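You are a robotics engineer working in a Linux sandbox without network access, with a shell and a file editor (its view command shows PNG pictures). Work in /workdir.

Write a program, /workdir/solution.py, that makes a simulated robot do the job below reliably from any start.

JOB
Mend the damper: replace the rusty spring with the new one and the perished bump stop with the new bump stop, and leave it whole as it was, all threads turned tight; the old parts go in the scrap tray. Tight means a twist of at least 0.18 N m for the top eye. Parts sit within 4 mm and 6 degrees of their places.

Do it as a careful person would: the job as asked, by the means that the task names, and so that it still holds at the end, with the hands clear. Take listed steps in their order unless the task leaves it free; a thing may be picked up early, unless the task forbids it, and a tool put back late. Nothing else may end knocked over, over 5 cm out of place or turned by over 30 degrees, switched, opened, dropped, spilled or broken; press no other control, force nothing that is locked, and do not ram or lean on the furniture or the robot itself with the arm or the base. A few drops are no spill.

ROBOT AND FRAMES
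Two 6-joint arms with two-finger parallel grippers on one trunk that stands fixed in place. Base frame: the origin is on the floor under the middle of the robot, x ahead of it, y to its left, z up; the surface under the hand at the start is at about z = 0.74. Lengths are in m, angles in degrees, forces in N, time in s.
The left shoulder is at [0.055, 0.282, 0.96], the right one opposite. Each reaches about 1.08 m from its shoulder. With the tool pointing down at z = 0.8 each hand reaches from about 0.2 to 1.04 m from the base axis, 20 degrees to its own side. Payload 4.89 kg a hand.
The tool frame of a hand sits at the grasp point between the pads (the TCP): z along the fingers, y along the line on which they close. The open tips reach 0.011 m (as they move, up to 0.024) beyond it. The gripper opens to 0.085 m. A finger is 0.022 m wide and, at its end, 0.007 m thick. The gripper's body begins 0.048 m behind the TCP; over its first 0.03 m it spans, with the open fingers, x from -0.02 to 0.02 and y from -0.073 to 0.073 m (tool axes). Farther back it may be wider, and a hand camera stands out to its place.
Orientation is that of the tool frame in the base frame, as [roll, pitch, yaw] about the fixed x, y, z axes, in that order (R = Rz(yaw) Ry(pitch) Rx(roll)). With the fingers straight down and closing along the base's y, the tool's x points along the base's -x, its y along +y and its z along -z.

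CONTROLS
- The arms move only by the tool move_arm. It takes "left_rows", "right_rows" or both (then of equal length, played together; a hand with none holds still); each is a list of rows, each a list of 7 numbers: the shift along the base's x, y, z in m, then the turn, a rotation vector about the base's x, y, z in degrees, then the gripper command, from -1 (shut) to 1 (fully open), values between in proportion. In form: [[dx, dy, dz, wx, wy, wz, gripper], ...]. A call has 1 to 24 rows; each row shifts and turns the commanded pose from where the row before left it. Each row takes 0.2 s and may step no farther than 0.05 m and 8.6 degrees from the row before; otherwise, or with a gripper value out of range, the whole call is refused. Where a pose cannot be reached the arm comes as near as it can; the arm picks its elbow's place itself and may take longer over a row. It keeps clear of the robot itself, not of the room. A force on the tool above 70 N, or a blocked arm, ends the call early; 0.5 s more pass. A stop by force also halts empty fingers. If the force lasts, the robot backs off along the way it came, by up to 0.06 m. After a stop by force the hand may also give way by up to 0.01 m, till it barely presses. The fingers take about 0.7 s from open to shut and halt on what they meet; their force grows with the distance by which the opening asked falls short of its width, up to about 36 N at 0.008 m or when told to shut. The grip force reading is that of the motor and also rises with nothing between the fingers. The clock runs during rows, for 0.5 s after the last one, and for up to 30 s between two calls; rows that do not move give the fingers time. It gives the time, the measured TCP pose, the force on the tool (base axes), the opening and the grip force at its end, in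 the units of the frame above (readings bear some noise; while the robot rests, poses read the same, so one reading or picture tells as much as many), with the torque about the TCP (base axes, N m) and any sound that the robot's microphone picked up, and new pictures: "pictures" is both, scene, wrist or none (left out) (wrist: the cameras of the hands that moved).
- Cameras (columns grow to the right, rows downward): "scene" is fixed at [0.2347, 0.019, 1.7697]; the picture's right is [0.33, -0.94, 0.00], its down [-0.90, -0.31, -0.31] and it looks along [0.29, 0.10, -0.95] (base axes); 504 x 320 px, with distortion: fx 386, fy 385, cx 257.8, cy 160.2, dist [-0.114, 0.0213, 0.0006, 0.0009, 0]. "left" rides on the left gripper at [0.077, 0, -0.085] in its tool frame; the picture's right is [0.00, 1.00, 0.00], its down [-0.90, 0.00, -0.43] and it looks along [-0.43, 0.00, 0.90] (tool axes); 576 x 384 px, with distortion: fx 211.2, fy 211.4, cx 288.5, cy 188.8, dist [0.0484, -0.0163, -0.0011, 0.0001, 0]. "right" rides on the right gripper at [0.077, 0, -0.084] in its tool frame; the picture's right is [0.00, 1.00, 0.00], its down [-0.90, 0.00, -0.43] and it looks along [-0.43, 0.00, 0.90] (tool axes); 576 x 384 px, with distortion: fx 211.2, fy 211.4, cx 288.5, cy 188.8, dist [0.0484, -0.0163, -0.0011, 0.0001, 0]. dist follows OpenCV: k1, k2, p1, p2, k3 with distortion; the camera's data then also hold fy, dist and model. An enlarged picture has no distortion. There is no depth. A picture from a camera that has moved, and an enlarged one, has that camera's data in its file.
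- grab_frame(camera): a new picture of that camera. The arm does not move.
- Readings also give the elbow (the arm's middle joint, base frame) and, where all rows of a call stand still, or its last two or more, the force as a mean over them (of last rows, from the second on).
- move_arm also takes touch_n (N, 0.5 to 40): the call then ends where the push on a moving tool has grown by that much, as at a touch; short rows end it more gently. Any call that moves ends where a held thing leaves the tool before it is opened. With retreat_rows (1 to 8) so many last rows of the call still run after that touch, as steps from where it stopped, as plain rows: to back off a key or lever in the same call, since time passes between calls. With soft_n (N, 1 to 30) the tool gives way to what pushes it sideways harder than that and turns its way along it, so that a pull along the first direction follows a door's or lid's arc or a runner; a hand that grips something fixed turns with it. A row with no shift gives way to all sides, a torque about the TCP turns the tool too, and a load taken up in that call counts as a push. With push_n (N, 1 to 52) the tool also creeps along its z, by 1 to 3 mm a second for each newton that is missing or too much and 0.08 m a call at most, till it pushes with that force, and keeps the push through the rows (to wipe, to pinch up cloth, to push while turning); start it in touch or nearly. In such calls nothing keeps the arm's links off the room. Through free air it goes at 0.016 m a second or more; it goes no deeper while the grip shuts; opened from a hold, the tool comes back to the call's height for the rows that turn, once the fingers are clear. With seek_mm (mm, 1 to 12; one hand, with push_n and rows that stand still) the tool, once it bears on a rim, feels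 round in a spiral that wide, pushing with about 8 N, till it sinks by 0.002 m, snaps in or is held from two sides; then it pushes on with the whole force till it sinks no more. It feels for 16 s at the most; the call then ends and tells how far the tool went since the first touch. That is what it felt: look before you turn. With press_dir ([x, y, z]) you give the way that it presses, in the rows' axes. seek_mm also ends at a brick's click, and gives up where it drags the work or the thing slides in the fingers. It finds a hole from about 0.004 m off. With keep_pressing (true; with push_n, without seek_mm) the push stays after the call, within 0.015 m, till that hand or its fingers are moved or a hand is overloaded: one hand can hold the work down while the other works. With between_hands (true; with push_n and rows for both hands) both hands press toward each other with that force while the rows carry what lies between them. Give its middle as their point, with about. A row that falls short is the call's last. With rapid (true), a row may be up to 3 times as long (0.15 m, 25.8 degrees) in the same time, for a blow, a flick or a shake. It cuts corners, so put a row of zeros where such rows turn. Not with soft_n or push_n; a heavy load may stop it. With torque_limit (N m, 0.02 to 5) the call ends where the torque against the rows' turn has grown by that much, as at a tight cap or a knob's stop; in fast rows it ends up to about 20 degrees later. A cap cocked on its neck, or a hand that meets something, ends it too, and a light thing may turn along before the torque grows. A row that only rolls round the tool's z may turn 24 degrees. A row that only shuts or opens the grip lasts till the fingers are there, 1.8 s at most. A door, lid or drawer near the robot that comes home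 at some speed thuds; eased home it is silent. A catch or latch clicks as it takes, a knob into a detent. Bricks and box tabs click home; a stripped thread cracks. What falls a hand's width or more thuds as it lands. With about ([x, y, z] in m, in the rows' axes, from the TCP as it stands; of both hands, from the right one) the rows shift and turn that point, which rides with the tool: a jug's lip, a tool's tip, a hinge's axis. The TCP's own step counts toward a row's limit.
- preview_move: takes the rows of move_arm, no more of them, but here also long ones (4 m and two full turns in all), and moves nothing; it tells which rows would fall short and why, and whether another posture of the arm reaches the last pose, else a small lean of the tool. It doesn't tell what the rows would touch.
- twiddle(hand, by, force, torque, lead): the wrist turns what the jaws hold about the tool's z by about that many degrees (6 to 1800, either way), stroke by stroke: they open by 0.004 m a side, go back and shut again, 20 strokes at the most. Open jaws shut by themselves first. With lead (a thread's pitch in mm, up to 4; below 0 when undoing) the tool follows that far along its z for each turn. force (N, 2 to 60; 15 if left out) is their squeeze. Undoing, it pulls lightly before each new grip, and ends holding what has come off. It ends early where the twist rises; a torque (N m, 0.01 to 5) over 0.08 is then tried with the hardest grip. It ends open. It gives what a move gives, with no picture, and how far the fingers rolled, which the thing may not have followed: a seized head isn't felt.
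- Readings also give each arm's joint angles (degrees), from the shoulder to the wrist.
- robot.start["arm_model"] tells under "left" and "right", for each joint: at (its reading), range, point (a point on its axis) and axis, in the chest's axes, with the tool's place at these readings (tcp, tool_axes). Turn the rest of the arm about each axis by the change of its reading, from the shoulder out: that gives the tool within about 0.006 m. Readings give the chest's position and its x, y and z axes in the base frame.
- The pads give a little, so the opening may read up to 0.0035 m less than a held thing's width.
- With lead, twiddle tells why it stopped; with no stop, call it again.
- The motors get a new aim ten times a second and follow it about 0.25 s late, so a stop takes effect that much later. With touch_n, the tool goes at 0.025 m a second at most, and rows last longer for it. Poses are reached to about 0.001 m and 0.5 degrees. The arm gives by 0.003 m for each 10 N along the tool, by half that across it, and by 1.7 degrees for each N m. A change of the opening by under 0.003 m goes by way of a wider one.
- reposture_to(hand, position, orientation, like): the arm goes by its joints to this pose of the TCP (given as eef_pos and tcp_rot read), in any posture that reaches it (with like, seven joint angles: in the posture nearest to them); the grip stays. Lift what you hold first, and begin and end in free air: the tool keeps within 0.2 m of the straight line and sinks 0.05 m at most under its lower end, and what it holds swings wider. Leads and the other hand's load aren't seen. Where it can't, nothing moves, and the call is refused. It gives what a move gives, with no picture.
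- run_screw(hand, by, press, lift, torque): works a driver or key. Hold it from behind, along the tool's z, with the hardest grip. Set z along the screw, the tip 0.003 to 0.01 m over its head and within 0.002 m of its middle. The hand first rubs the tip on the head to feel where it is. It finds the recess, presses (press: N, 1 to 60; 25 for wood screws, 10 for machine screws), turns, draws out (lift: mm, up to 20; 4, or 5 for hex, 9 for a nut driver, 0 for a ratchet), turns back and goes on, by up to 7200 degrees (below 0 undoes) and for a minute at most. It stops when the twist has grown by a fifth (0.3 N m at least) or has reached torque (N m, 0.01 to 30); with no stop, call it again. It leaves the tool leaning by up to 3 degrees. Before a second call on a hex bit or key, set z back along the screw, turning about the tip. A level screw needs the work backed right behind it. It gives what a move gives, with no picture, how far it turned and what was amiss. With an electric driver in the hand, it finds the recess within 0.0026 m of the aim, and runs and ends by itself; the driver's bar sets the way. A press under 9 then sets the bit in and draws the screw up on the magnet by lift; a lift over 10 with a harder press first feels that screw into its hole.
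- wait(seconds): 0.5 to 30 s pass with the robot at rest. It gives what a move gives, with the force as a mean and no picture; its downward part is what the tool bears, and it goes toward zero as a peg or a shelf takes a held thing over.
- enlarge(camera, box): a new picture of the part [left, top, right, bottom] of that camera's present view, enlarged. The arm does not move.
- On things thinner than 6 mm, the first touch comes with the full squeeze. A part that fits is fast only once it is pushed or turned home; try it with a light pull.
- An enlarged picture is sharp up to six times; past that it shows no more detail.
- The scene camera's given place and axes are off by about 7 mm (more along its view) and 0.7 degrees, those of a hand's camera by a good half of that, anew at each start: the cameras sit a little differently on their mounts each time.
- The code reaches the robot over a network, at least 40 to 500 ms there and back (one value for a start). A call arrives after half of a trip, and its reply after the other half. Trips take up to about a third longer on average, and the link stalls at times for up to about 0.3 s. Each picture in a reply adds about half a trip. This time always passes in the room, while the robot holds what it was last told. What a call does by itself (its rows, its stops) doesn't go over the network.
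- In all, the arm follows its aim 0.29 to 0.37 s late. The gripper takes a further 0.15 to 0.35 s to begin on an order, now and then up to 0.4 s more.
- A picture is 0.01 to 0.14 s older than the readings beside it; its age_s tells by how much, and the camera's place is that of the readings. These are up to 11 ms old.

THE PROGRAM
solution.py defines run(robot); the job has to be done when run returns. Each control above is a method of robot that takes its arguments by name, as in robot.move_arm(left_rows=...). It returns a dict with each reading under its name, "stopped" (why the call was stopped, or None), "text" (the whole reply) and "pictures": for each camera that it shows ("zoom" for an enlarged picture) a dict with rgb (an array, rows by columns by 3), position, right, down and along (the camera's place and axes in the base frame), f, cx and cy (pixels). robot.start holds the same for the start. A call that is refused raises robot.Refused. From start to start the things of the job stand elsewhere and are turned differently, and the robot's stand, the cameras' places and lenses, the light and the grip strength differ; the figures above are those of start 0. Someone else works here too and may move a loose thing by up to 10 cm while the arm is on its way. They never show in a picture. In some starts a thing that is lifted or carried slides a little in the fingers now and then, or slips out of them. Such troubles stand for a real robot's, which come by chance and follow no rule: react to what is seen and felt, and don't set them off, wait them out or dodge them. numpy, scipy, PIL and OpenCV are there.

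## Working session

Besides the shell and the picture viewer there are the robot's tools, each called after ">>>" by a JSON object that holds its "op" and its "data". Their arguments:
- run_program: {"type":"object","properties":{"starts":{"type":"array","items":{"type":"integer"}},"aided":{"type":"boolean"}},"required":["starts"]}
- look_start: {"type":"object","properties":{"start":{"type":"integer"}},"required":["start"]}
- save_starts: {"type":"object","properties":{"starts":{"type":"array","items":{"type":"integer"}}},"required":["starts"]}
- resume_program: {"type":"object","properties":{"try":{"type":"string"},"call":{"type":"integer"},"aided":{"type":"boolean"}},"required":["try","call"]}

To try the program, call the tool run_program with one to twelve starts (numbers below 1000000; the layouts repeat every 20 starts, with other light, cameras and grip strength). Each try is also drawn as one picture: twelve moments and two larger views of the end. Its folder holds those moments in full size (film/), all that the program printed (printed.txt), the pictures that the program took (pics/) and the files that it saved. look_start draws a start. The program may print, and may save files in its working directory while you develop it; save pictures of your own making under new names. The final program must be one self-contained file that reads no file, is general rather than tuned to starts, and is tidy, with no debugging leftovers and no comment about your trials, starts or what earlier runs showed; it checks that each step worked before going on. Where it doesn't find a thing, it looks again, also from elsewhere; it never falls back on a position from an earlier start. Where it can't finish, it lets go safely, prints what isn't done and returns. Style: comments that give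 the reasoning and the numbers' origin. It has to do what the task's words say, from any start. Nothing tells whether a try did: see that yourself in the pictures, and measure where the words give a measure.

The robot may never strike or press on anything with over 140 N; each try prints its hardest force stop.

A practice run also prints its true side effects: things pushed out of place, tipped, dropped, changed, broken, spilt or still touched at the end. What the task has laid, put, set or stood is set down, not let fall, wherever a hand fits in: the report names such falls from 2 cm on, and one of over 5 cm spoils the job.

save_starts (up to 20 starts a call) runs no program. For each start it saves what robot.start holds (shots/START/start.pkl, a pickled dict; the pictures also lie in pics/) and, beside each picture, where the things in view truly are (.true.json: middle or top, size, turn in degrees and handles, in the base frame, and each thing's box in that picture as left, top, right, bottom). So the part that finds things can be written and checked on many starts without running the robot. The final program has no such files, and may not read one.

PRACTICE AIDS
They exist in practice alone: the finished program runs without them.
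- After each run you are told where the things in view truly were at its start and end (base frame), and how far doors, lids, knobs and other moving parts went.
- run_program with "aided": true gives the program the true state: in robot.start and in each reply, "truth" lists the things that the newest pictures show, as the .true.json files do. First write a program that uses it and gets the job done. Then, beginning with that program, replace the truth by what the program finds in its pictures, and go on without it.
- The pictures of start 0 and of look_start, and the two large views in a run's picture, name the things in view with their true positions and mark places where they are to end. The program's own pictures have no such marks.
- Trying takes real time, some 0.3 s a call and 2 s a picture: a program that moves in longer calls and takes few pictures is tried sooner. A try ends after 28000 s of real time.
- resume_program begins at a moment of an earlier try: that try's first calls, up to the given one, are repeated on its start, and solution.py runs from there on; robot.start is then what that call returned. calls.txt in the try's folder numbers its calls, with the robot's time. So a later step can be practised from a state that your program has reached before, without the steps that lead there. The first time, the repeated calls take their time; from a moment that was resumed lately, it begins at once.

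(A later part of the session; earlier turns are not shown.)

```bash
cd /workdir && cat src/b_vision.py
```

```text
# --------------------------------------------------------------------------------------------
# Seeing
# --------------------------------------------------------------------------------------------

# Colours are told by log(red / green) and log(blue / green), which shade hardly changes. Each
# camera is first balanced so that the green mat has this colour.
MAT_RGB = np.array([55.0, 70.0, 56.0])
SEEN = 0.45     # least quality of a true fit: those reach 0.6 to 0.95, chance ones under 0.35


def ramp(value, low, high):
    return np.clip((value - low) / (high - low), 0, 1)


def chroma(rgb):
    logs = np.log(rgb.astype(np.float32) + 8)       # the offset keeps grain out of the dark
    return logs[..., 0] - logs[..., 1], logs[..., 2] - logs[..., 1]


def colour_share(rgb, colour):
    """From 0 to 1, how well each pixel has the colour; the bounds lie between the materials."""
    red, blue = chroma(rgb)
    bright = rgb.max(axis=-1)

    def near(red0, blue0, reach):
        return ramp(np.hypot(red - red0, blue - blue0), reach + 0.025, reach - 0.025)

    if colour == "blue":
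        return ramp(red, -0.26, -0.36) * ramp(blue, 0.03, 0.13)
    if colour == "orange":
        return ramp(red, 0.30, 0.42) * ramp(-blue - 0.5 * red, 0.0, 0.12)
    if colour == "yellow":
        return ramp(-blue - red, 0.20, 0.32) * ramp(red, -0.05, 0.03) * ramp(red, 0.42, 0.32)
    if colour == "rust":
        return ramp(red, 0.22, 0.30) * ramp(-blue - 0.3 * red, 0.0, 0.06) * ramp(-blue - red, 0.1, 0.0)
    if colour == "brown":
        return np.maximum(near(0.18, -0.25, 0.12), near(0.17, -0.38, 0.1))      # also blurred with the tray
    if colour == "cream":
        return near(0.02, -0.10, 0.11) * ramp(bright, 70, 100)
    if colour == "steel":
        return near(0.0, -0.03, 0.13) * ramp(bright, 20, 40)
    # Bare bench: the green mat, the wood or the blue mat.
    return np.maximum.reduce([near(-0.21, -0.19, 0.11), near(0.17, -0.21, 0.11), near(-0.17, 0.19, 0.1)])


def camera_axes(picture):
    axes = np.column_stack([picture["right"], picture["down"], picture["along"]])
    return Rotation.from_matrix(axes).as_matrix()


def camera_matrix(picture):
    """cx and cy count from the picture's corner, OpenCV from the middle of the first pixel."""
    return np.array([[picture["f"], 0, picture["cx"] - 0.5],
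                     [0, picture.get("fy", picture["f"]), picture["cy"] - 0.5], [0, 0, 1.0]])


class View:
    """An undistorted, colour-balanced picture with the corrected place of its camera."""

    def __init__(self, picture, mount, fingers=()):
        axes = camera_axes(picture)
        self.axes = axes @ Rotation.from_rotvec(mount[:3]).as_matrix()
        self.origin = np.asarray(picture["position"]) + axes @ mount[3:6]
        self.matrix = camera_matrix(picture)
        self.rgb = (picture["rgb"] * mount[6:]).astype(np.float32)
        self.seen = np.ones(self.rgb.shape[:2], np.float32)
        if picture.get("dist") is not None:
            self.rgb, self.seen = (cv2.undistort(image, self.matrix, np.asarray(picture["dist"]))
                                   for image in (self.rgb, self.seen))
        self.seen = (self.seen > 0.99) & ~self.outline(fingers)

    def project(self, points):
        local = (np.asarray(points) - self.origin) @ self.axes @ self.matrix.T
        return np.clip(local[..., :2] / np.maximum(local[..., 2:], 1e-3), -5000, 5000)

    def on_level(self, columns, rows, z):
        """Where the rays of these pixels meet the height z."""
        rays = np.stack([columns, rows, np.ones_like(rows)], -1) @ (self.axes @ np.linalg.inv(self.matrix)).T
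        return self.origin + rays * (z - self.origin[2]) / np.minimum(rays[..., 2:], -1e-3)

    def scale(self, point):
        """Pixels per metre at a point."""
        return self.matrix[0, 0] / max((point[:3] - self.origin) @ self.axes[:, 2], 0.02)

    def cover(self, pieces, margin=2):
        """A window round the pieces, the share of each of its pixels that they cover, their area."""
        hulls = [cv2.convexHull(self.project(piece).astype(np.float32))[:, 0] for piece in pieces
                 if ((piece - self.origin) @ self.axes[:, 2]).max() > 0.01]
        if not hulls:
            return np.s_[:0, :0], np.zeros((0, 0)), 1.0
        corners = np.vstack(hulls)
        size = self.seen.shape[::-1]
        low = np.clip(corners.min(0).astype(int) - margin, 0, size)
        high = np.clip(corners.max(0).astype(int) + margin + 1, 0, size)
        share = np.zeros((high - low)[::-1], np.uint8)
        for hull in hulls if share.size else ():
            cv2.fillConvexPoly(share, np.round((hull - low) * 16).astype(np.int32), 255, cv2.LINE_AA, 4)
        area = cv2.contourArea(cv2.convexHull(corners))
        return np.s_[low[1]:high[1], low[0]:high[0]], share / np.float32(255), max(area, 1.0)

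    def outline(self, pieces):
        mask = np.zeros(self.seen.shape, bool)
        window, share, _ = self.cover(pieces)
        mask[window] = share > 0
        return mask

    def sample(self, image, points):
        """The image's values at these points in space; 0 outside the picture."""
        pixels = self.project(points)
        return ndimage.map_coordinates(image.astype(np.float32), [pixels[..., 1], pixels[..., 0]], order=0)


def find_mount(pictures):
    """A hand camera's mount from pictures at several hand poses, and the points that they show.

    The stated mount is off by several mm, while the holes have 0.5 mm of play. With the right
    correction the two rays to each matched feature meet. The mount is returned as a rotation
    vector, a shift and the gains that balance the colours.
    """
    sift = cv2.SIFT_create(contrastThreshold=0.02)
    features = []
    for picture in pictures:
        keys, descriptors = sift.detectAndCompute(cv2.cvtColor(picture["rgb"], cv2.COLOR_RGB2GRAY), None)
        if len(keys) < 20:
            raise Trouble("a hand camera shows nothing")
        # OpenCV's SIFT puts its points a quarter of a pixel too far right and down.
        pixels = np.array([key.pt for key in keys]) - 0.25
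        flat = cv2.undistortPoints(pixels[:, None], camera_matrix(picture), np.asarray(picture["dist"]))
        features.append((np.c_[flat[:, 0], np.ones(len(keys))], descriptors))
    pairs = []
    for i, j in itertools.combinations(range(len(pictures)), 2):
        for best, second in cv2.BFMatcher().knnMatch(features[i][1], features[j][1], k=2):
            a, b = features[i][0][best.queryIdx], features[j][0][best.trainIdx]
            if best.distance < 0.8 * second.distance and np.linalg.norm(a - b) > 0.02:   # not on a finger
                pairs.append((i, j, a, b))
    if len(pairs) < 100:
        raise Trouble("a hand camera's pictures have too little in common")
    first, second, first_ray, second_ray = map(np.array, zip(*pairs))
    axes = np.array([camera_axes(picture) for picture in pictures])
    origins = np.array([picture["position"] for picture in pictures])

    def rays(mount):
        turned, moved = axes @ Rotation.from_rotvec(mount[:3]).as_matrix(), origins + axes @ mount[3:]
        return (moved[first], np.einsum("nij,nj->ni", turned[first], first_ray),
                moved[second], np.einsum("nij,nj->ni", turned[second], second_ray))

    def miss(mount):
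        """By how many pixels each pair of rays fails to meet."""
        p, u, q, v = rays(mount)
        across_u, across_v = np.cross(q - p, u), np.cross(q - p, v)
        return pictures[0]["f"] * (u * across_v).sum(1) / np.sqrt((across_u ** 2 + across_v ** 2).sum(1))

    mount, spread = np.zeros(6), np.repeat([0.007, 0.004], 3)     # the stated 0.4 degrees and 4 mm
    for gate in (10, 3, 1):                                       # pixels; drops the false matches
        good = np.abs(miss(mount)) < gate
        mount = least_squares(lambda m: np.r_[miss(m)[good], 0.1 * m / spread], mount,
                              loss="cauchy", f_scale=gate / 4, x_scale=spread).x
    p, u, q, v = (array[good] for array in rays(mount))
    normal = np.cross(u, v)
    sine = np.linalg.norm(normal, axis=1)
    points = p + u * ((np.cross(q - p, v) * normal).sum(1) / sine ** 2)[:, None]

    pixels = np.vstack([picture["rgb"].reshape(-1, 3) for picture in pictures])
    red, blue = chroma(pixels)
    mat = pixels[(red < -0.08) & (blue < -0.05) & (pixels[:, 1] > 30)]
    gains = MAT_RGB / np.median(mat, axis=0) if len(mat) > 5000 else np.ones(3)
    return np.r_[mount, gains], points[sine > 0.15]               # near-parallel rays give no depth


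class Evidence:
    """What some views say about the pose of one thing. `hidden` masks, per view, other things."""

    def __init__(self, thing, views, hidden=None):
        self.thing, self.views = thing, views
        self.valid = [view.seen if hidden is None else view.seen & ~hidden(view) for view in views]
        self.share = [colour_share(view.rgb, thing.colour) * valid for view, valid in zip(views, self.valid)]

    def score(self, pose, areas):
        # Glints, holes and the gaps of a coil take a third of a part's pixels, while its colour
        # is rare outside: so a patch is worth covering from a share of 0.35 on.
        total = 0.0
        pieces = self.thing.placed(pose)
        for view, share, valid, area in zip(self.views, self.share, self.valid, areas):
            window, cover, _ = view.cover(pieces)
            total += ((share[window] - 0.35 * valid[window]) * cover).sum() / area
        return total

    def areas(self, pose):
        return [view.cover(self.thing.placed(pose))[2] for view in self.views]

    def fit(self, pose, steps):
        """The best pose near `pose` that mixes of `steps` (changes of the pose) lead to."""
        areas, steps = self.areas(pose), np.atleast_2d(steps)
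        for size in (1.0, 0.3):                     # a second, smaller simplex undoes a collapse
            simplex = size * np.vstack([np.zeros(len(steps)), np.eye(len(steps))])
            pose = pose + minimize(lambda mix: -self.score(pose + mix @ steps, areas), simplex[0],
                                   method="Nelder-Mead",
                                   options=dict(initial_simplex=simplex, xatol=0.02, fatol=1e-3)).x @ steps
        return pose

    def quality(self, pose, unseen=0.0):
        """The colour's share inside the outline less that in a 4 mm band round it."""
        marks = []
        for view, share, valid in zip(self.views, self.share, self.valid):
            band = int(0.004 * view.scale(pose)) + 2
            window, cover, area = view.cover(self.thing.placed(pose), band)
            inside = (cover > 0.5) & valid[window]
            if inside.sum() > 0.25 * area:
                around = (ndimage.distance_transform_edt(cover < 0.1) < band) & (cover < 0.1) & valid[window]
                marks.append(share[window][inside].mean() - share[window][around].sum() / max(around.sum(), 1))
        return float(np.mean(marks)) if marks else unseen

    def blobs(self, z):
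        """Places at height z of the patches of the colour that are about the thing's size."""
        size = 2 * self.thing.radius
        for view, share in zip(self.views, self.share):
            solid = ndimage.binary_closing(ndimage.uniform_filter(share, 3) > 0.5, iterations=2)
            _, _, stats, centres = cv2.connectedComponentsWithStats(solid.astype(np.uint8))
            for (column, row), pixels in zip(centres[1:], stats[1:, cv2.CC_STAT_AREA]):
                place = view.on_level(column, row, z)
                area = pixels / view.scale(place) ** 2
                if 0.15 * size * min(size, self.thing.height) < area < 4 * size * max(size, self.thing.height):
                    yield place

    def settle(self, pose):
        """Fit a thing that rests on a level: its place and, where that shows, its yaw."""
        shows_yaw = self.thing.keyed or pose[4] % 180
        return self.fit(pose, np.diag([0.004, 0.004, 0, 12, 0, 0])[[0, 1, 3] if shows_yaw else [0, 1]])

    def search(self, places, floor, rests=(), allowed=lambda pose: True):
        """Resting poses near the places, each with its quality, the best first.

        `floor` gives the height of the level under a place; `rests` are tried besides standing.
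        """
        found = []
        for pitch, spin in ((0, 0), *rests):
            yaws = range(0, 360, 30) if pitch % 180 else range(0, 180, 30) if self.thing.keyed else [0]
            guesses = [self.thing.resting(place, floor(place), yaw, pitch, spin)
                       for place in places for yaw in yaws]
            guesses.sort(key=lambda guess: -self.score(guess, self.areas(guess)))
            tried = []
            for guess in guesses:
                fresh = all(apart(guess, other) > 0.012 or abs(wrap(guess[3] - other[3])) > 75 for other in tried)
                if len(tried) < 5 and fresh and allowed(guess):
                    tried.append(guess)
                    pose = self.settle(guess)
                    if allowed(pose):
                        # Things mostly stand, and a small one looks much the same whichever way is up.
                        found.append((pose, self.quality(pose) - (0.03 if pitch else 0)))
        return sorted(found, key=lambda entry: -entry[1])
```

```bash
cd /workdir && cat src/c_hand.py
```

```text
# --------------------------------------------------------------------------------------------
# One hand
# --------------------------------------------------------------------------------------------

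TILTS = (-60, 45)   # beyond these the hand's body or its camera meets the bench before a short part


@dataclass
class Grip:
    """A pose of the hand at a part, with the opening in which it comes or leaves."""
    place: np.ndarray
    yaw: float
    tilt: float
    opening: float
    cost: float = 0.0       # the clearance that is worth giving up to avoid it
    plain: bool = True      # the part can be delivered in this grip
    down_tilt: float = 0.0  # the tilt at which the part is to be set down again
    down_yaw: float = 90.0  # and the best yaw for that

    @property
    def axes(self):
        return aim(self.yaw, self.tilt)


class Load:
    """A part as it sits in the fingers."""

    def __init__(self, part, grip):
        self.part, self.grip = part, grip
        self.pieces = [(piece - grip.place) @ grip.axes for piece in part.placed(part.pose)]
        self.middle = (part.pose[:3] - grip.place) @ grip.axes
        self.skin = (part.skin_at(part.pose) - grip.place) @ grip.axes
        self.length = np.linalg.norm(self.skin, axis=1).max()      # how far it may hang under the TCP

    def release(self, spot, floor, yaw, cost=0.0):
        """The grip in which its middle is over `spot` and it rests at the height `floor`."""
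        axes = aim(yaw, self.grip.down_tilt)
        place = np.r_[spot[:2] - axes[:2] @ self.middle, floor - (np.vstack(self.pieces) @ axes[2]).min()]
        return Grip(place, yaw, self.grip.down_tilt, self.grip.opening - 0.004, cost)


class Hand:
    """Moves are planned from the last reading, so small errors of the arm do not add up."""

    def __init__(self, robot, side, bench):
        self.robot, self.side, self.bench = robot, side, bench
        self.mirror = 1 if side == "right" else -1
        self.shoulder = np.array([0.055, -0.282 * self.mirror])
        # The last joint's +-175 degrees leave these yaws anywhere over this part of the bench.
        self.least_yaw, self.most_yaw = sorted((-120 * self.mirror, 168 * self.mirror))
        self.mount = np.r_[np.zeros(6), np.ones(3)]
        self.reference = None   # one calibrated view, with the hand's place and axes then
        self.axis = None        # the damper's axis as this arm reads it
        self.load = None
        self.note(robot.start)
        self.opening = self.width

    # ---- Moving ----

    @property
    def cruise(self):
        """The height at which the fingers pass over the eye, and their load over the rod."""
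        return self.bench.z + max(0.28, ROD_TOP + 0.01 + SLIDE + (self.load.length if self.load else 0))

    def note(self, reply):
        self.place = np.array(reply[self.side + "_eef_pos"])
        self.axes = Rotation.from_euler("xyz", reply[self.side + "_tcp_rot"], degrees=True).as_matrix()
        self.width = reply[self.side + "_grip_width"]
        self.twist = reply[self.side + "_torque"][2]
        middle = (self.least_yaw + self.most_yaw) / 2
        self.yaw = middle + wrap(np.degrees(np.arctan2(-self.axes[0, 1], self.axes[1, 1])) - middle)
        self.tilt = np.degrees(np.arctan2(self.axes[:, 2] @ heading(self.yaw), -self.axes[2, 2]))

    def yaws(self, yaw=0.0, period=15):
        """The yaws within the wrist's range that differ from `yaw` by a multiple of `period`."""
        return np.arange(self.least_yaw + (yaw - self.least_yaw) % period, self.most_yaw, period)

    def with_jaws(self, rows):
        command = min(1.0, 2 * self.opening / 0.085 - 1)
        return {self.side + "_rows": [[*map(float, row), float(command)] for row in rows]}

    def play(self, rows, **options):
        """Run rows of shifts and turns. True if a touch or a torque limit ended them."""
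        for first in range(0, len(rows), 24):
            reply = self.robot.move_arm(**self.with_jaws(rows[first:first + 24]), **options)
            self.note(reply)
            stopped = reply["stopped"] or ""
            if self.load and ("left the tool" in stopped or self.width < 0.012):    # no part is that thin
                part, self.load = self.load.part, None
                raise Slipped(f"the {part.name} slipped out of the fingers")
            if stopped and (not options or "passed its limit" in stopped):
                raise Setback(f"the {self.side} hand was stopped: {stopped}")
            if stopped:
                return True
        return False

    def rows_through(self, poses, step, turn):
        """Rows from here through the poses (place, yaw, tilt), with the jaws level all the way."""
        rows, axes = [], self.axes
        poses = [np.r_[pose] for pose in ((self.place, self.yaw, self.tilt), *poses)]
        for start, end in zip(poses, poses[1:]):
            change = end - start
            count = int(max(np.linalg.norm(change[:3]) / step, np.linalg.norm(change[3:]) / turn)) + 1
            for pose in np.linspace(start, end, count + 1)[1:]:
                before, axes = axes, aim(*pose[3:])
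                turned = Rotation.from_matrix(axes @ before.T).as_rotvec(degrees=True)
                rows.append(np.r_[change[:3] / count, turned])
        return rows

    def above(self, place, z):
        """The point at height z nearest to a place that the arm reaches with the fingers down."""
        reach = 0.77 - 0.45 * (z - 1.02)        # from the joints' ranges, less a margin
        way = place[:2] - self.shoulder
        return np.r_[self.shoulder + way * min(1, reach / np.linalg.norm(way)), z]

    def serves(self, place):
        """Whether the hand gets over a place with ease, and without crowding the other arm."""
        return apart(self.above(place, self.cruise), place) < 0.001 and place[1] * self.mirror < 0.2

    def route(self, place, yaw, tilt):
        """Up to the cruising height, across with the fingers down, and only there into the tilt."""
        z = self.cruise
        return [(np.r_[self.place[:2], max(z, self.place[2])], self.yaw, self.tilt),
                (self.above(self.place, max(z, self.place[2])), self.yaw, 0),
                (self.above(place, z), yaw, 0), (np.r_[place[:2], z], yaw, tilt)]

    def go(self, place, yaw, tilt=0.0, by=()):
        """Move through free air; a last, still row lets the arm catch up."""
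        for poses in (by, ()):
            self.play(self.rows_through([*poses, (place, yaw, tilt)], 0.04, 7) + [np.zeros(6)])
            if np.linalg.norm(self.place - place) < 0.006 and np.hypot(self.yaw - yaw, self.tilt - tilt) < 3:
                return
        raise Setback(f"the {self.side} hand cannot reach {np.round(place, 3).tolist()}")

    def travel(self, place, yaw, tilt=0.0):
        """Go to the cruising height over a place."""
        *by, end = self.route(place, yaw, tilt)
        self.go(*end, by=by)

    def rest(self):
        """Go beside the job, clear of the other arm."""
        place = [0.36, -0.46 * self.mirror]
        if apart(self.place, place) > 0.01:
            self.travel(place, 0)

    def can_reach(self, grip):
        if apart(grip.place - 0.2 * grip.axes[:, 2], self.shoulder) > 0.87:     # the wrist is too far
            return False
        poses = self.route(grip.place, grip.yaw, grip.tilt) + [(grip.place, grip.yaw, grip.tilt)]
        return "fall short" not in self.robot.preview_move(**self.with_jaws(self.rows_through(poses, 0.2, 45)))["text"]

    def settle(self, place, yaw, tilt=0.0):
        """Work off the arm's backlash; the gain under 1 keeps it from hunting."""
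        for _ in range(3):
            turn = Rotation.from_matrix(aim(yaw, tilt) @ self.axes.T).as_rotvec(degrees=True)
            if np.abs(place - self.place).max() < 0.0005 and np.abs(turn).max() < 0.4:
                return
            self.play([0.7 * np.r_[place - self.place, turn]])

    def to_height(self, z, step=0.04, **options):
        """Move straight up or down. True if a touch ended it."""
        count = int(abs(z - self.place[2]) / step) + 1
        return self.play([np.r_[UP * (z - self.place[2]) / count, 0, 0, 0]] * count, **options)

    def feel_to(self, z, force=3):
        """The same, slowly; 3 N is five times the noise of the force reading."""
        return self.to_height(z, 0.005, touch_n=force)

    def roll(self, angle, rise=0.0, step=22.5, **options):
        """Turn a hand that points down by `angle` of yaw. True if the torque limit ended it."""
        count = int(abs(angle) / step) + 1
        return self.play([np.r_[UP * rise, -self.axes[:, 2] * angle] / count] * count, **options)

    def seek(self):
        """Feel round for the hole with the part that bears on a rim."""
        self.play([np.zeros(6)] * 3, push_n=8, seek_mm=5)

    def jaws(self, opening):
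        """Set the opening; 0 grips. Opening lets go of the load."""
        self.opening = opening
        if opening:
            self.load = None
        self.play([np.zeros(6)])

    # ---- Looking ----

    def in_front(self):
        """The fingers and their load, which hide the bench from the camera."""
        pieces = finger_outline(self.width) + (self.load.pieces if self.load else [])
        return [piece @ self.axes.T + self.place for piece in pieces]

    def calibrate(self, centre):
        """Six looks at a place, turned about all three axes so that each error of the mount shows.
        Returns the views, and the points in space that they share."""
        shots = []
        self.travel(centre - [0.04, 0, 0], 0)
        for x, y, z, yaw, tilt in ((-0.05, 0, 0.38, 0, 0), (-0.06, 0.08, 0.31, -10, 20),
                                   (-0.04, 0.05, 0.32, -65, 0), (-0.05, 0, 0.31, 0, -18),
                                   (-0.04, -0.06, 0.32, 65, 0), (-0.06, -0.1, 0.31, 10, 20)):
            self.go(centre + [x, y * self.mirror, z], yaw * self.mirror, tilt)
            shots.append((self.robot.grab_frame(camera=self.side)["pictures"][self.side], self.in_front()))
        self.mount, points = find_mount([picture for picture, _ in shots])
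        views = [View(picture, self.mount, fingers) for picture, fingers in shots]
        self.reference = (views[-1], self.place, self.axes)
        return views, points

    def look(self, box=None):
        """The camera's whole view, or a box of it enlarged."""
        if box is None:
            picture = self.robot.grab_frame(camera=self.side)["pictures"][self.side]
        else:
            picture = self.robot.enlarge(camera=self.side, box=box)["pictures"]["zoom"]
        return View(picture, self.mount, self.in_front())

    def look_at(self, place, reach):
        """A view enlarged so far that the ball of this reach round a place fills it."""
        view, origin, axes = self.reference
        ball = place[:3] + reach * np.array([euler(yaw, pitch)[:, 2] for yaw in range(0, 360, 30) for pitch in (60, 90)])
        size = np.array(view.seen.shape[::-1])
        pixels = np.clip(view.project((ball - self.place) @ self.axes @ axes.T + origin), 0, size)
        half = size / 2 * max((np.ptp(pixels, axis=0) / size).max(), 1 / 6)     # sharp up to six times
        middle = np.clip((pixels.min(0) + pixels.max(0)) / 2, half, size - half)
        return self.look([int(round(edge)) for edge in np.r_[middle - half, middle + half]])

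    def look_closely(self, thing):
        return self.look_at(thing.pose, np.hypot(thing.radius, thing.height / 2) + 0.015)

    def vantage_points(self, place):
        """Go to two poses, a quarter turn apart, from which a place lies clear of the fingers."""
        for yaw in sorted((-45, 45), key=lambda yaw: abs(yaw - self.yaw)):
            spot = np.maximum(place[:2] - 0.03 * heading(yaw)[:2], [0.33, -1])
            self.travel(self.above(spot, self.cruise), yaw)
            yield

    # ---- Gripping ----

    def grips_on(self, part):
        """The ways to take a loose part. In any but a plain one it has to be set down again first."""
        yaw, pitch, spin = part.pose[3:]
        pinch = part.pose[:3] + euler(yaw, pitch)[:, 2] * (min(part.hold, 0.7 * part.height) - part.height / 2)
        skin = part.skin_at(part.pose)
        floor = np.vstack(part.placed(part.pose))[:, 2].min()
        is_round = pitch % 180 == 0 and not part.keyed
        for turned, tilt in itertools.product(self.yaws(0 if is_round else yaw), range(-45, 46, 15)):
            axes = aim(turned, tilt)
            if pitch == 0 and tilt == 0:
                place = np.r_[pinch[:2], floor + part.hold]
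            else:
                place = pinch - 0.012 * axes[:, 2]
                tips = fingertip(part.width) * -axes[2, 2] + 0.011 * abs(axes[2, 0])
                place[2] = max(place[2], floor + 0.002 + tips)
            local = (skin - place) @ axes
            width = 2 * np.abs(local[np.abs(local[:, 0]) < 0.02, 1]).max(initial=0.009)
            to_foot = 0 if is_round else wrap(turned - yaw - 180)
            cost, plain, down_tilt, down_yaw = self.sequel(part, to_foot, tilt)
            for room in (0.022, 0.012):
                if width + room < 0.085:
                    extra = (0.022 - room) / 4 + 2e-5 * abs(turned - self.yaw) + 3e-5 * abs(tilt)
                    yield Grip(place, turned, tilt, width + room, cost + extra, plain, down_tilt, down_yaw)

    def sequel(self, part, to_foot, tilt):
        """What a grip is good for, as the last four fields of a Grip. `to_foot` is the angle between
        the hand's heading and the way in which a lying part's foot points."""
        pitch, skew = part.pose[4], abs(wrap(to_foot, 180))
        square = skew < 1
        if square and (part.worn or pitch == tilt == 0):
            return 0.0, True, tilt, 90 * self.mirror
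        if pitch == 0:
            return 0.008 + 1e-4 * min(skew, 90 - skew), False, tilt, 90 * self.mirror
        # Heading for its foot, the hand rights a part by tilting back; heading for its top, forward.
        # What is upside down is turned as far as it goes, and righted at the next grip.
        upright = tilt - pitch if abs(to_foot) < 90 else tilt + pitch
        down_tilt = np.clip(upright, *TILTS)
        if square and (abs(upright - down_tilt) < 5 or pitch == 180 and tilt >= 30):
            # Tilted far, the arm reaches the bench only with the fingers pointing away from the robot.
            return 0.008 + 3e-5 * abs(upright - down_tilt), False, down_tilt, 160 * self.mirror * (down_tilt < 0)
        # Otherwise it is laid down as it is, in the open, with its foot pointing away.
        return 0.02 + 1e-4 * min(skew, 90 - skew), False, tilt, 90 * round(to_foot / 90)
```

```bash
cd /workdir && cat src/d_bench.py
```

```text
# --------------------------------------------------------------------------------------------
# What is where
# --------------------------------------------------------------------------------------------

class Bench:
    """The things of the job with their poses, and the obstacles round them."""

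    def __init__(self):
        self.z = 0.74           # as stated; set by touch before anything is gripped
        self.parts = make_parts()
        self.tray, self.plate, self.damper = make_fixtures()
        self.card = None        # its face as x = card @ (1, y, height over the bench)
        self.first_views = []   # the bench as it was at the start, less the loose things of this job
        self.clutter = self.open_cells = np.zeros((0, 2))
        self.failed = []        # grips that met something or missed

    def known(self, but=None):
        return [thing for thing in (*self.parts, self.tray, self.plate, self.damper)
                if thing.pose is not None and thing is not but]

    def loose(self):
        return [thing for thing in self.known() if thing is self.tray or not self.on_rod(thing)]

    def under(self, place):
        return np.r_[place[:2], self.z]

    def seated(self, part, yaw=0.0):
        return part.resting(self.damper.pose, self.z + part.seat, yaw)

    def on_rod(self, part):
        return part.pose is not None and apart(part.pose, self.damper.pose) < 0.005

    def in_tray(self, part):
        return self.tray.spans(part.skin_at(part.pose), 0.002).all()

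    def floor(self, place):
        return self.z + (TRAY_FLOOR if self.tray.spans(place) else self.plate.height if self.plate.spans(place) else 0)

    def behind_card(self, points):
        if self.card is None:
            return np.zeros(np.shape(points)[:-1], bool)
        return points[..., 0] > self.card[0] + self.card[1] * points[..., 1]

    # ---- Finding things ----

    def evidence(self, thing, views):
        """The views' evidence on a thing, less the card and the other things, which may hide it or
        look like it. Tray and plate do neither."""
        others = [piece for other in self.known(thing) if other not in (self.tray, self.plate)
                  for piece in other.placed(other.pose)]

        def hidden(view):
            rows, columns = np.indices(view.seen.shape)
            return view.outline(others) | self.behind_card(view.on_level(columns, rows, self.z))

        return Evidence(thing, views, hidden)

    def poses(self, evidence, places):
        """Poses near the places, with their qualities, but none of what was there from the start."""
        thing = evidence.thing
        before = Evidence(thing, self.first_views)
        return evidence.search(places, (lambda _: self.z) if thing is self.tray else self.floor, thing.rests,
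                               lambda pose: apart(pose, self.damper.pose) > 0.028 and before.quality(pose) < 0.25)

    def candidates(self, thing, views, near, reach, least):
        """The likely poses of a loose thing within reach of a place, one for each spot."""
        evidence = self.evidence(thing, views)
        heights = {thing.height / 2, thing.radius} if thing.rests else {thing.height / 2}
        places = [place for height in heights for place in evidence.blobs(self.z + height)
                  if apart(place, near) < reach]
        found = []
        for pose, quality in self.poses(evidence, places):
            if quality > least and all(apart(pose, other) > 0.025 for other in found):
                found.append(pose)
        return found

    def verify(self, thing, views):
        """Fit a thing afresh, in any way that it can rest, where it should be. False if it isn't there."""
        found = self.poses(self.evidence(thing, views), [thing.pose])
        if not found or found[0][1] < SEEN or apart(found[0][0], thing.pose) > 0.02:
            return False
        thing.pose = found[0][0]
        return True

    def refit(self, thing, views, tolerance):
        """A thing's pose as the views show it, if it rests as before and has not moved too far."""
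        evidence = self.evidence(thing, views)
        pose = evidence.settle(thing.pose)
        if apart(pose, thing.pose) < tolerance and evidence.quality(pose, unseen=1.0) > SEEN:
            return pose
        return None

    def refresh(self, views, but=None):
        """Follow the loose things that the views show to have been moved, and return them."""
        moved = []
        for thing in self.loose():
            if thing is not but and self.refit(thing, views, 0.006) is None:
                found = self.candidates(thing, views, thing.pose, MOVED, SEEN)
                if found and apart(found[0], thing.pose) > 0.006:
                    thing.pose = found[0]
                    moved.append(thing)
        return moved

    # ---- The surroundings ----

    def fit_card(self, points):
        """The plane through the calibration's points behind the damper."""
        x, y, z = (points - self.under(self.damper.pose)).T
        points = points[(x > 0.08) & (np.abs(y) < 0.25) & (z > 0.02) & (z < 0.3)]
        if len(points) > 50:
            terms = np.c_[np.ones(len(points)), points[:, 1], points[:, 2] - self.z]
            self.card = np.linalg.lstsq(terms, points[:, 0], rcond=None)[0]
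            for scale in (0.02, 0.003):
                self.card = least_squares(lambda card: terms @ card - points[:, 0], self.card,
                                          loss="cauchy", f_scale=scale).x

    def map_clutter(self, views):
        """Note the places that no view shows as bare bench and no known thing accounts for."""
        steps = np.arange(-0.6, 0.6, 0.005)
        cells = np.stack(np.meshgrid(steps, steps, [0.0]), -1)[:, :, 0] + self.under(self.damper.pose)
        bare = np.any([view.sample(colour_share(view.rgb, "bare") * view.seen, cells) > 0.5 for view in views], 0)
        for thing in (*self.loose(), self.plate):
            bare |= thing.spans(cells, 0.008)
        # Seams and the mats' edges are thinner than two cells; of the rest the rims are enough.
        blocked = ndimage.binary_opening(~bare, np.ones((2, 2)))
        self.clutter = cells[blocked & ~ndimage.binary_erosion(blocked)][:, :2]
        self.open_cells = cells[~blocked][:, :2]
        for view in views:
            view.seen &= ~view.outline([piece for thing in self.known(self.damper) if thing is not self.plate
                                        for piece in thing.placed(thing.pose)])
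        self.first_views = views

    def obstacles(self, but, around):
        """Points on everything within the hand's sweep round a place, except one thing."""
        groups = [thing.skin_at(thing.pose) for thing in self.known(but)]
        # The loose things of the neighbouring jobs are up to 35 mm high.
        groups += [np.c_[self.clutter, np.full(len(self.clutter), self.z + height)] for height in (0.008, 0.03)]
        if self.card is not None:
            y, z = (axis.ravel() for axis in np.meshgrid(self.damper.pose[1] + np.arange(-0.3, 0.3, 0.012),
                                                         np.arange(0, 0.27, 0.012)))
            groups.append(np.c_[self.card[0] + self.card[1] * y + self.card[2] * z, y, self.z + z])
        points = np.vstack(groups)
        return points[np.hypot(*(points[:, :2] - around[:2]).T) < 0.45]

    def free_spots(self, part, hands):
        """Four places for a part, in front or to the right of the damper, the roomiest first."""
        spots = self.open_cells[::3]
        x, y = (spots - self.damper.pose[:2]).T
        spots = spots[(-0.2 < x) & (x < 0.08) & (-0.28 < y) & (y < 0.05)]
        spots = spots[[all(hand.serves(spot) for hand in hands) and self.floor(spot) == self.z for spot in spots]]
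        room = KDTree(self.obstacles(part, self.damper.pose)[:, :2]).query(spots)[0]
        # 0.09 of room lets the hand down at any yaw; beyond that, nearer is better.
        order = np.argsort(0.1 * np.hypot(*(spots - self.damper.pose[:2]).T) - np.minimum(room, 0.09))
        chosen = []
        for spot in spots[order]:
            if len(chosen) < 4 and all(apart(spot, other) > 0.05 for other in chosen):
                chosen.append(spot)
        return chosen

    def choose(self, hand, part, grips):
        """The cheapest of the grips that has room for the hand and its load and is within reach."""
        grips = sorted(grips, key=lambda grip: grip.cost)
        points = self.obstacles(part, grips[0].place) if grips else None

        def mark(grip):
            """Lower is better. 15 mm is all the room that is of use; with none, a guarded try is
            the last resort."""
            near = points[np.hypot(*(points - grip.place)[:, :2].T) < 0.3]
            room = min(0.015, hand_clearance(near, grip.place, grip.axes, grip.opening))
            if hand.load:
                shadow = KDTree((hand.load.skin @ grip.axes.T + grip.place)[:, :2])
                room = shadow.query(near[:, :2], distance_upper_bound=0.02)[0].min(initial=room + 0.003) - 0.003
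            failures = [abs(grip.yaw - bad.yaw) + 2 * abs(grip.tilt - bad.tilt) < 25
                        for bad in self.failed if apart(bad.place, grip.place) < 0.02]
            if room < -0.004:
                return np.inf
            return grip.cost - room + 0.05 * (room < 0.001) + 0.005 * len(failures) + 0.03 * sum(failures)

        # A grip's mark is never below its cost less 0.015, so most need not be worked out.
        queue = [(grip.cost - 0.015, number, False) for number, grip in enumerate(grips)]
        while queue:
            value, number, worked_out = heapq.heappop(queue)
            if not worked_out:
                heapq.heappush(queue, (mark(grips[number]), number, True))
            elif value < np.inf and hand.can_reach(grips[number]):
                return grips[number]
        raise NoRoom(f"the {hand.side} hand has no room for the {part.name}")
```

```bash
cd /workdir && cat src/e_job.py
```

```text
# --------------------------------------------------------------------------------------------
# The job
# --------------------------------------------------------------------------------------------

LEAD = 0.00125      # of the eye's thread
TURNS = 4           # from the first bite of that thread to snug


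class Job:
    def __init__(self, robot):
        self.bench = Bench()
        self.eye, self.shroud, self.guide, self.old_spring, self.old_stop, self.spring, self.stop = self.bench.parts
        self.right, self.left = Hand(robot, "right", self.bench), Hand(robot, "left", self.bench)
        self.eye_yaw = None     # as it was found

    def steps(self):
        """The right arm does not reach the whole tray, so the left one does the scrapping."""
        right, left = self.right, self.left
        steps = [("find the damper and the parts", self.survey)]
        steps += [(f"take off the {part.name}", partial(self.move, right, part, self.park))
                  for part in (self.eye, self.shroud, self.guide)]
        steps += [(f"lay the {part.name} in the tray", partial(self.move, left, part, self.scrap))
                  for part in (self.old_spring, self.old_stop)]
        steps += [(f"fit the {part.name}", partial(self.move, right, part, self.fit))
                  for part in (self.stop, self.spring, self.guide, self.shroud)]
        return steps + [("screw the top eye tight", partial(self.move, right, self.eye, self.screw_on)),
                        ("check the tray", self.check_tray)]

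    def other(self, hand):
        return self.left if hand is self.right else self.right

    # ---- The survey ----

    def survey(self):
        bench, right = self.bench, self.right
        self.left.rest()
        self.find_damper()
        for hand in (self.left, right):
            self.other(hand).rest()
            views, points = hand.calibrate(bench.under(bench.damper.pose))
            self.measure_axis(hand)
        self.eye_yaw = self.eye.pose[3]
        excess = self.feel_top(right, self.eye, 0.02)
        if excess is None:
            raise Trouble("the top eye is not where the pictures show it")
        bench.z += excess
        self.place_stack(right.axis, self.eye_yaw)
        bench.fit_card(points)
        for thing in (bench.tray, self.spring, self.stop):
            thing.pose = next(iter(bench.candidates(thing, views, bench.damper.pose, 0.45, SEEN)), None)
            if thing.pose is None:
                self.find(right, thing)
        bench.map_clutter(views)

    def place_stack(self, axis, yaw):
        """The base plate's long side runs along the eye's flats."""
        bench = self.bench
        for fixture in (bench.plate, bench.damper):
            fixture.pose = fixture.resting(axis, bench.z, yaw)
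        for part in (self.eye, self.shroud, self.guide, self.old_spring, self.old_stop):
            part.pose = bench.seated(part, yaw)

    def find_damper(self):
        """The shroud is the only blue thing at its height; the card's pictures fit one view at most."""
        floor, views = self.bench.z + self.shroud.seat, []
        for x in (0.5, 0.62, 0.38):
            for y in (-0.12, 0.08):
                self.right.go(np.array([x, y, 1.12]), 0)
                views.append(self.right.look())
            evidence = Evidence(self.shroud, views)
            for pose, _ in evidence.search(list(evidence.blobs(floor + self.shroud.height / 2)), lambda _: floor):
                if sum(Evidence(self.shroud, [view]).quality(pose) > SEEN for view in views) > 1:
                    return self.place_stack(pose, 0.0)
        raise Trouble("the damper is not to be seen")

    def measure_axis(self, hand):
        """Look straight down on the eye from opposite sides, which cancels what error the mount has
        left. Each arm does so for itself, since their readings differ by about 1 mm."""
        eye, poses = self.eye, []
        for yaw in (-90 * hand.mirror, 90 * hand.mirror):
            hand.travel(hand.above(eye.pose[:3] + 0.077 * heading(yaw), hand.cruise), yaw)  # the camera's offset
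            evidence = Evidence(eye, [hand.look_closely(eye)])
            eye.pose, quality = evidence.search([eye.pose], lambda _: self.bench.z + eye.seat)[0]
            if quality < SEEN:
                raise Trouble("the top eye is not to be seen")
            poses.append(eye.pose)
        hand.axis = (poses[0] + poses[1])[:2] / 2
        self.place_stack(hand.axis, poses[0][3] + wrap(poses[1][3] - poses[0][3], 180) / 2)

    # ---- Finding a part again ----

    def viewer(self, hand, place):
        """The hand that is to look at a place, with the other one out of its way."""
        if not hand.load and not hand.serves(place) and self.other(hand).serves(place):
            hand = self.other(hand)
        self.other(hand).rest()
        return hand

    def confirm(self, hand, thing):
        hand = self.viewer(hand, thing.pose)
        return self.bench.verify(thing, [hand.look_closely(thing) for _ in hand.vantage_points(thing.pose)])

    def find(self, hand, thing):
        """Look closely where a loose thing should be, then round there, then all over the bench."""
        bench = self.bench
        near = bench.under(hand.place if thing.pose is None else thing.pose)
        if thing.pose is not None and self.confirm(hand, thing):
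            return
        grid = [bench.under(bench.damper.pose) + [x, y, 0] for x in (0.04, -0.22) for y in np.linspace(-0.54, 0.54, 5)]
        for place in [near] + sorted(grid, key=lambda place: apart(place, near)):
            thing.pose = None
            viewer = self.viewer(hand, place)
            views = [viewer.look_at(place, 0.19) for _ in viewer.vantage_points(place)]
            bench.refresh(views)
            # A small thing is a blur in these views, so even a poor fit earns a close look.
            for pose in bench.candidates(thing, views, place, 0.25, 0.6 * SEEN)[:3]:
                thing.pose = pose
                if self.confirm(hand, thing):
                    return
        thing.pose = None
        raise Trouble(f"the {thing.name} is not to be found")

    def feel_top(self, hand, part, depth):
        """By how much the fingertips find the top of a part on the rod higher than it should be.
        None if they find nothing down to `depth` below that."""
        opening = 0 if part is self.eye else max(0.012, part.width - 0.014)     # astride the rod
        z = self.bench.z + part.seat + part.height + fingertip(opening)
        if apart(hand.place, hand.axis) > 0.004 or abs(hand.tilt) > 3:
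            hand.travel(hand.axis, hand.yaw)
        hand.to_height(max(hand.place[2], z + SLIDE))
        hand.jaws(opening)
        hand.settle(np.r_[hand.axis, hand.place[2]], hand.yaw)
        excess = hand.place[2] - z if hand.feel_to(z - depth) else None
        hand.to_height(hand.place[2] + 0.02)
        return excess

    def feel_on_rod(self, hand, part):
        """Set a part's pose by feel if it is on the rod, and return how far it is above its seat."""
        excess = self.feel_top(hand, part, 0.003)
        part.pose = None if excess is None else self.bench.seated(part, hand.yaw) + [0, 0, excess, 0, 0, 0]
        return excess

    # ---- Taking ----

    def move(self, hand, part, deliver, alone=False):
        """Take a part from wherever it is and deliver it; after a setback, go on from where it is then."""
        fell_at_rod = False
        for _ in range(14):
            try:
                if fell_at_rod:
                    fell_at_rod = False
                    self.feel_on_rod(hand, part)
                if not hand.load:
                    self.take(hand, part)
                if not hand.load.grip.plain and deliver != self.park:
                    self.park(hand, part)
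                elif deliver(hand, part):
                    return
            except Setback as setback:
                if isinstance(setback, NoRoom) and (alone or hand.load):
                    raise
                print(f"Going on after a setback: {setback}.")
                fell_at_rod = isinstance(setback, Slipped) and apart(hand.place, hand.axis) < 0.025
                if not hand.load:
                    hand.jaws(max(hand.opening, part.width + 0.012))
                if hand.place[2] < hand.cruise - 0.01:
                    hand.feel_to(hand.cruise, 15)
                if isinstance(setback, NoRoom):
                    self.make_room(hand, part)
        raise Trouble(f"the {part.name} could not be put in its place")

    def make_room(self, hand, part):
        """Move away the part that crowds this one, or else let the other hand fetch it."""
        bench = self.bench
        crowding = sorted((thing for thing in bench.loose() if thing not in (part, bench.tray)
                           and apart(thing.pose, part.pose) < 0.06 + (thing.height + part.height) / 2),
                          key=lambda thing: apart(thing.pose, part.pose))
        tries = [(hand, thing) for thing in crowding] + [(self.other(hand), thing) for thing in (part, *crowding)]
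        for helper, thing in tries:
            try:
                return self.move(helper, thing, self.park, alone=True)
            except NoRoom:
                if helper.load:
                    raise
        raise Trouble(f"neither hand can get at the {part.name}")

    def take(self, hand, part):
        on_rod = self.bench.on_rod(part)
        grip = self.reach_to_rod(hand, part) if on_rod else self.reach_to_bench(hand, part)
        hand.jaws(0)
        # The pads give by up to 3.5 mm.
        exact = grip.plain and not part.pose[4]
        least, most = (part.width - 0.005, part.width + 0.003) if exact else (0.012, grip.opening - 0.005)
        if not least < hand.width < most:
            self.bench.failed.append(grip)
            hand.opening = grip.opening
            part.pose = None if on_rod else part.pose
            raise Setback(f"the fingers closed to {1000 * hand.width:.0f} mm on the {part.name}")
        load = Load(part, grip)
        if on_rod and part is self.eye:
            self.unscrew(hand)
        part.pose, hand.load = None, load
        # Slowly until it is clear of the rod or of its neighbours; 15 N means that it has snagged.
        clear = self.bench.z + ROD_TOP + load.length if on_rod else hand.place[2] + 0.04
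        if all(hand.feel_to(clear, 15) for _ in range(3)):
            raise Trouble(f"the {part.name} is stuck")

    def reach_to_rod(self, hand, part):
        self.other(hand).rest()
        part.pose[:2] = hand.axis
        foot = part.pose[:3] - UP * part.height / 2
        if part is self.old_spring:
            # From the robot's side, so that a quarter turn lays it flat. 83 mm above its foot, the
            # hand passes over the new spring on the bench.
            grips = [Grip(foot + 0.083 * UP - 0.012 * aim(yaw, -65)[:, 2], yaw, -65, part.width + 0.02, down_tilt=25)
                     for yaw in (-165, -150, -135, -120)]
        else:
            yaws = [wrap(part.pose[3] + 10, 180) - 10] if part.keyed else hand.yaws()
            grips = [Grip(foot + part.hold * UP, yaw, 0, part.width + 0.02, down_yaw=90 * hand.mirror)
                     for yaw in sorted(yaws, key=lambda yaw: abs(yaw - hand.yaw))]
        grip = next((grip for grip in grips if hand.can_reach(grip)), None)
        if grip is None:
            raise Trouble(f"the {part.name} is out of reach")
        hand.opening = grip.opening
        hand.travel(grip.place, grip.yaw, grip.tilt)
        self.lower(hand, grip)
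        return grip

    def reach_to_bench(self, hand, part):
        """Bring the open fingers round a loose part, which may be moved away at any moment."""
        bench = self.bench
        self.find(hand, part)
        self.other(hand).rest()
        if apart(hand.place, part.pose) < 0.15:
            bench.refresh([hand.look()], but=part)
        grip = bench.choose(hand, part, hand.grips_on(part))
        hand.opening = grip.opening
        hand.travel(grip.place, grip.yaw, grip.tilt)
        self.lower(hand, grip, part.skin_at(part.pose)[:, 2].max() + 0.06)
        # From here its place shows to within 1 mm.
        pose = bench.refit(part, [hand.look_closely(part)], 0.008)
        if pose is not None:
            turn = wrap(pose[3] - part.pose[3])
            grip.place, grip.yaw = pose[:3] + euler(turn) @ (grip.place - part.pose[:3]), grip.yaw + turn
            part.pose = pose
            hand.go(np.r_[grip.place[:2], hand.place[2]], grip.yaw, grip.tilt)
            self.lower(hand, grip)
            if bench.refit(part, [hand.look()], 0.004) is not None:
                return grip
        raise Setback(f"the {part.name} is no longer where it was")

    def lower(self, hand, grip, z=None):
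        """Straight down to a grip, or to the height z over it: fast while above all that is loose."""
        place = np.r_[grip.place[:2], grip.place[2] if z is None else z]
        hanging = hand.load.length + SLIDE if hand.load else fingertip(0)
        safe = max(self.bench.z + self.spring.height + 0.01 + hanging, grip.place[2] + 0.06, place[2])
        if hand.place[2] > safe + 0.02:
            hand.to_height(safe)
        hand.settle(np.r_[place[:2], hand.place[2]], grip.yaw, grip.tilt)
        if hand.feel_to(place[2]) and hand.place[2] > place[2] + 0.002:
            self.bench.failed.append(grip)
            raise Setback(f"the {hand.side} hand met something {1000 * (hand.place[2] - grip.place[2]):.0f} mm early")
        if z is None:
            hand.settle(place, grip.yaw, grip.tilt)

    # ---- Putting down ----

    def set_down(self, hand, part, grips):
        """Lower the load till it bears, let go, and see how it has come to rest."""
        bench = self.bench
        grip = bench.choose(hand, part, grips)
        hand.travel(grip.place, grip.yaw, grip.tilt)
        for thing in bench.refresh([hand.look()]):
            if thing is bench.tray:
                self.find(hand, thing)
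            raise Setback(f"the {thing.name} has been moved")
        self.lower(hand, grip, grip.place[2] + SLIDE)
        if not hand.feel_to(grip.place[2] - 0.012, 2):
            bench.failed.append(grip)
            raise Setback(f"the {part.name} found nothing to rest on")
        part.pose = np.r_[grip.place + grip.axes @ hand.load.middle, 0, 0, 0]
        hand.jaws(grip.opening)
        hand.to_height(hand.place[2] + 0.05, 0.01)
        self.find(hand, part)

    def park(self, hand, part):
        """Put the load on a free spot that the hand which needs it next can reach."""
        load = hand.load
        spots = self.bench.free_spots(part, {hand, self.left if part.worn else self.right})
        self.set_down(hand, part, [
            load.release(spot, self.bench.z, yaw, 0.002 * rank + 4e-5 * abs(wrap(yaw - load.grip.down_yaw)))
            for rank, spot in enumerate(spots) for yaw in hand.yaws()])
        return True

    def scrap(self, hand, part):
        """Lay the load in the tray: the spring toward the near end, which leaves the far one free."""
        bench, tray = self.bench, self.bench.tray
        along = wrap(tray.pose[3], 180)
        if part is self.old_spring:
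            spots, yaws = [(-0.025, 0), (-0.01, 0), (0.01, 0)], hand.yaws(along, 180)
        else:
            spots = itertools.product((0.07, 0.08, -0.075, 0.035, -0.035, 0), (0, -0.02, 0.02))
            yaws = hand.yaws(along, 90)
        self.set_down(hand, part, [
            hand.load.release(tray.pose[:3] + euler(along) @ [x, y, 0], bench.z + TRAY_FLOOR, yaw,
                              1e-4 * rank + 2e-5 * abs(yaw))
            for rank, (x, y) in enumerate(spots) for yaw in yaws])
        return bench.in_tray(part)

    def check_tray(self):
        self.find(self.left, self.bench.tray)
        for part in (self.old_spring, self.old_stop):
            self.find(self.left, part)
            if not self.bench.in_tray(part):
                self.move(self.left, part, self.scrap)

    def thread_on(self, hand, part, yaw):
        """Lower the load on to the rod. Returns by how much it has stayed short of its seat."""
        seat = hand.load.release(hand.axis, self.bench.z + part.seat, yaw).place
        start = seat + UP * (ROD_TOP - part.seat + SLIDE)
        hand.travel(start, yaw)
        hand.settle(start, yaw)
        for _ in range(3):
            hand.feel_to(seat[2] - 0.003)
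            if hand.place[2] < seat[2] + 0.0015:
                break
            hand.seek()
            if part is self.eye:        # its thread holds it up
                break
        return hand.place[2] - seat[2]

    def fit(self, hand, part):
        """Put the load on the rod, and feel that its top is as high as it should be."""
        # On the rod's tip a part is short by all of the rod above its seat; less is a slide in the fingers.
        if self.thread_on(hand, part, 90) > 0.55 * (ROD_TOP - part.seat):
            hand.load.grip.plain = False
            raise Setback(f"the {part.name} did not go on the rod")
        part.pose = self.bench.seated(part)
        hand.jaws(part.width + 0.016)
        excess = self.feel_on_rod(hand, part)
        return excess is not None and excess < 0.002

    # ---- The eye's thread ----

    def regrip_eye(self, hand, yaw):
        """Let go of the eye, turn the hand back to `yaw` and take it again."""
        place = np.r_[hand.axis, self.eye.pose[2] - self.eye.height / 2 + self.eye.hold]
        hand.jaws(0.045)                # clears the ring's corners
        hand.roll(yaw - hand.yaw)
        hand.go(place, yaw)
        hand.settle(place, yaw)
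        hand.jaws(0)
        if abs(hand.width - self.eye.width) > 0.004:
            raise Setback("the fingers missed the top eye's flats")

    def follow_eye(self, hand, yaw):
        """Note the turn that the hand has given the eye since it stood at `yaw`."""
        self.eye.pose[2] = max(self.eye.pose[2] + LEAD * (hand.yaw - yaw) / 360, self.bench.seated(self.eye)[2])
        self.eye.pose[3] = hand.yaw

    def comes_off(self, hand):
        """A pull of 3 mm: about 10 N on an eye that its thread holds, which then stays where it is."""
        z = hand.place[2]
        hand.play([np.r_[UP * 0.003, 0, 0, 0]])
        if hand.place[2] > z + 0.0018:
            return True
        hand.play([np.r_[UP * -0.003, 0, 0, 0]])
        return False

    def unscrew(self, hand):
        """Half turns, since the eye can be held only by its flats."""
        for stroke in range(4 * TURNS):
            yaw = hand.yaw
            if stroke == 0:
                hand.roll(24, step=4)   # slowly while it is tight
            hand.roll(90 - hand.yaw, LEAD * (90 - yaw) / 360)
            self.follow_eye(hand, yaw)
            if self.comes_off(hand):
                return
            self.regrip_eye(hand, -90)
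        raise Trouble("the top eye does not come off")

    def screw_on(self, hand, eye):
        # The thread bites at any angle. It is snug (0.1 N m) after whole turns and as tight as it
        # was (0.36 N m) 24 degrees later, so from this yaw the eye ends facing as it did.
        start = np.clip(114 + wrap(self.eye_yaw + 24 - 114, 180), 105, 160)
        self.thread_on(hand, eye, start)
        snug = self.turn_in(hand, start - 180)
        if self.comes_off(hand):
            hand.load.grip.plain = False
            raise Setback("the top eye's thread did not bite")
        hand.load = None
        eye.pose = self.bench.seated(eye, hand.yaw) + [0, 0, (TURNS - 0.5) * LEAD, 0, 0, 0]
        for _ in range(4 * TURNS):
            if snug and self.tighten(hand):
                break
            if hand.yaw < start - 170:
                self.regrip_eye(hand, hand.yaw + 180)
            yaw = hand.yaw
            snug = self.turn_in(hand, start - 180)
            self.follow_eye(hand, yaw)
        else:
            raise Trouble("the top eye does not get tight")
        hand.jaws(0.045)
        excess = self.feel_on_rod(hand, eye)
        return excess is not None and excess < 0.002

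    def turn_in(self, hand, yaw):
        """One stroke under a light push. True if the eye has come snug."""
        return hand.roll(yaw - hand.yaw, step=15.5, push_n=4, torque_limit=0.1) or hand.twist > 0.1

    def tighten(self, hand):
        """Turn on in small steps, to well over the 0.18 N m asked and short of the 0.85 N m at which
        the flats force the fingers open."""
        while hand.yaw > hand.least_yaw:
            hand.roll(-2.5)
            facing = wrap(hand.yaw - self.eye_yaw, 180) < 1.5
            if hand.twist > (0.3 if facing else 0.55):
                return True
        return False

    # ---- The end ----

    def withdraw(self):
        """Set down what is still held and take both hands away."""
        for hand in (self.right, self.left):
            try:
                if hand.load:
                    self.park(hand, hand.load.part)
            except Trouble as trouble:
                print(f"While letting go: {trouble}.")
            try:
                hand.jaws(min(hand.width + 0.02, 0.085))
                hand.rest()
            except Trouble as trouble:
                print(f"While drawing back: {trouble}.")


def run(robot):
    job = Job(robot)
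    steps = job.steps()
    try:
        while steps:
            steps[0][1]()
            steps.pop(0)
        print("The damper is mended and the old parts are in the tray.")
    except (Trouble, robot.Refused) as trouble:
        print(f"Stopped: {trouble}.")
        print("Not done: " + "; ".join(name for name, _ in steps) + ".")
    job.withdraw()
```

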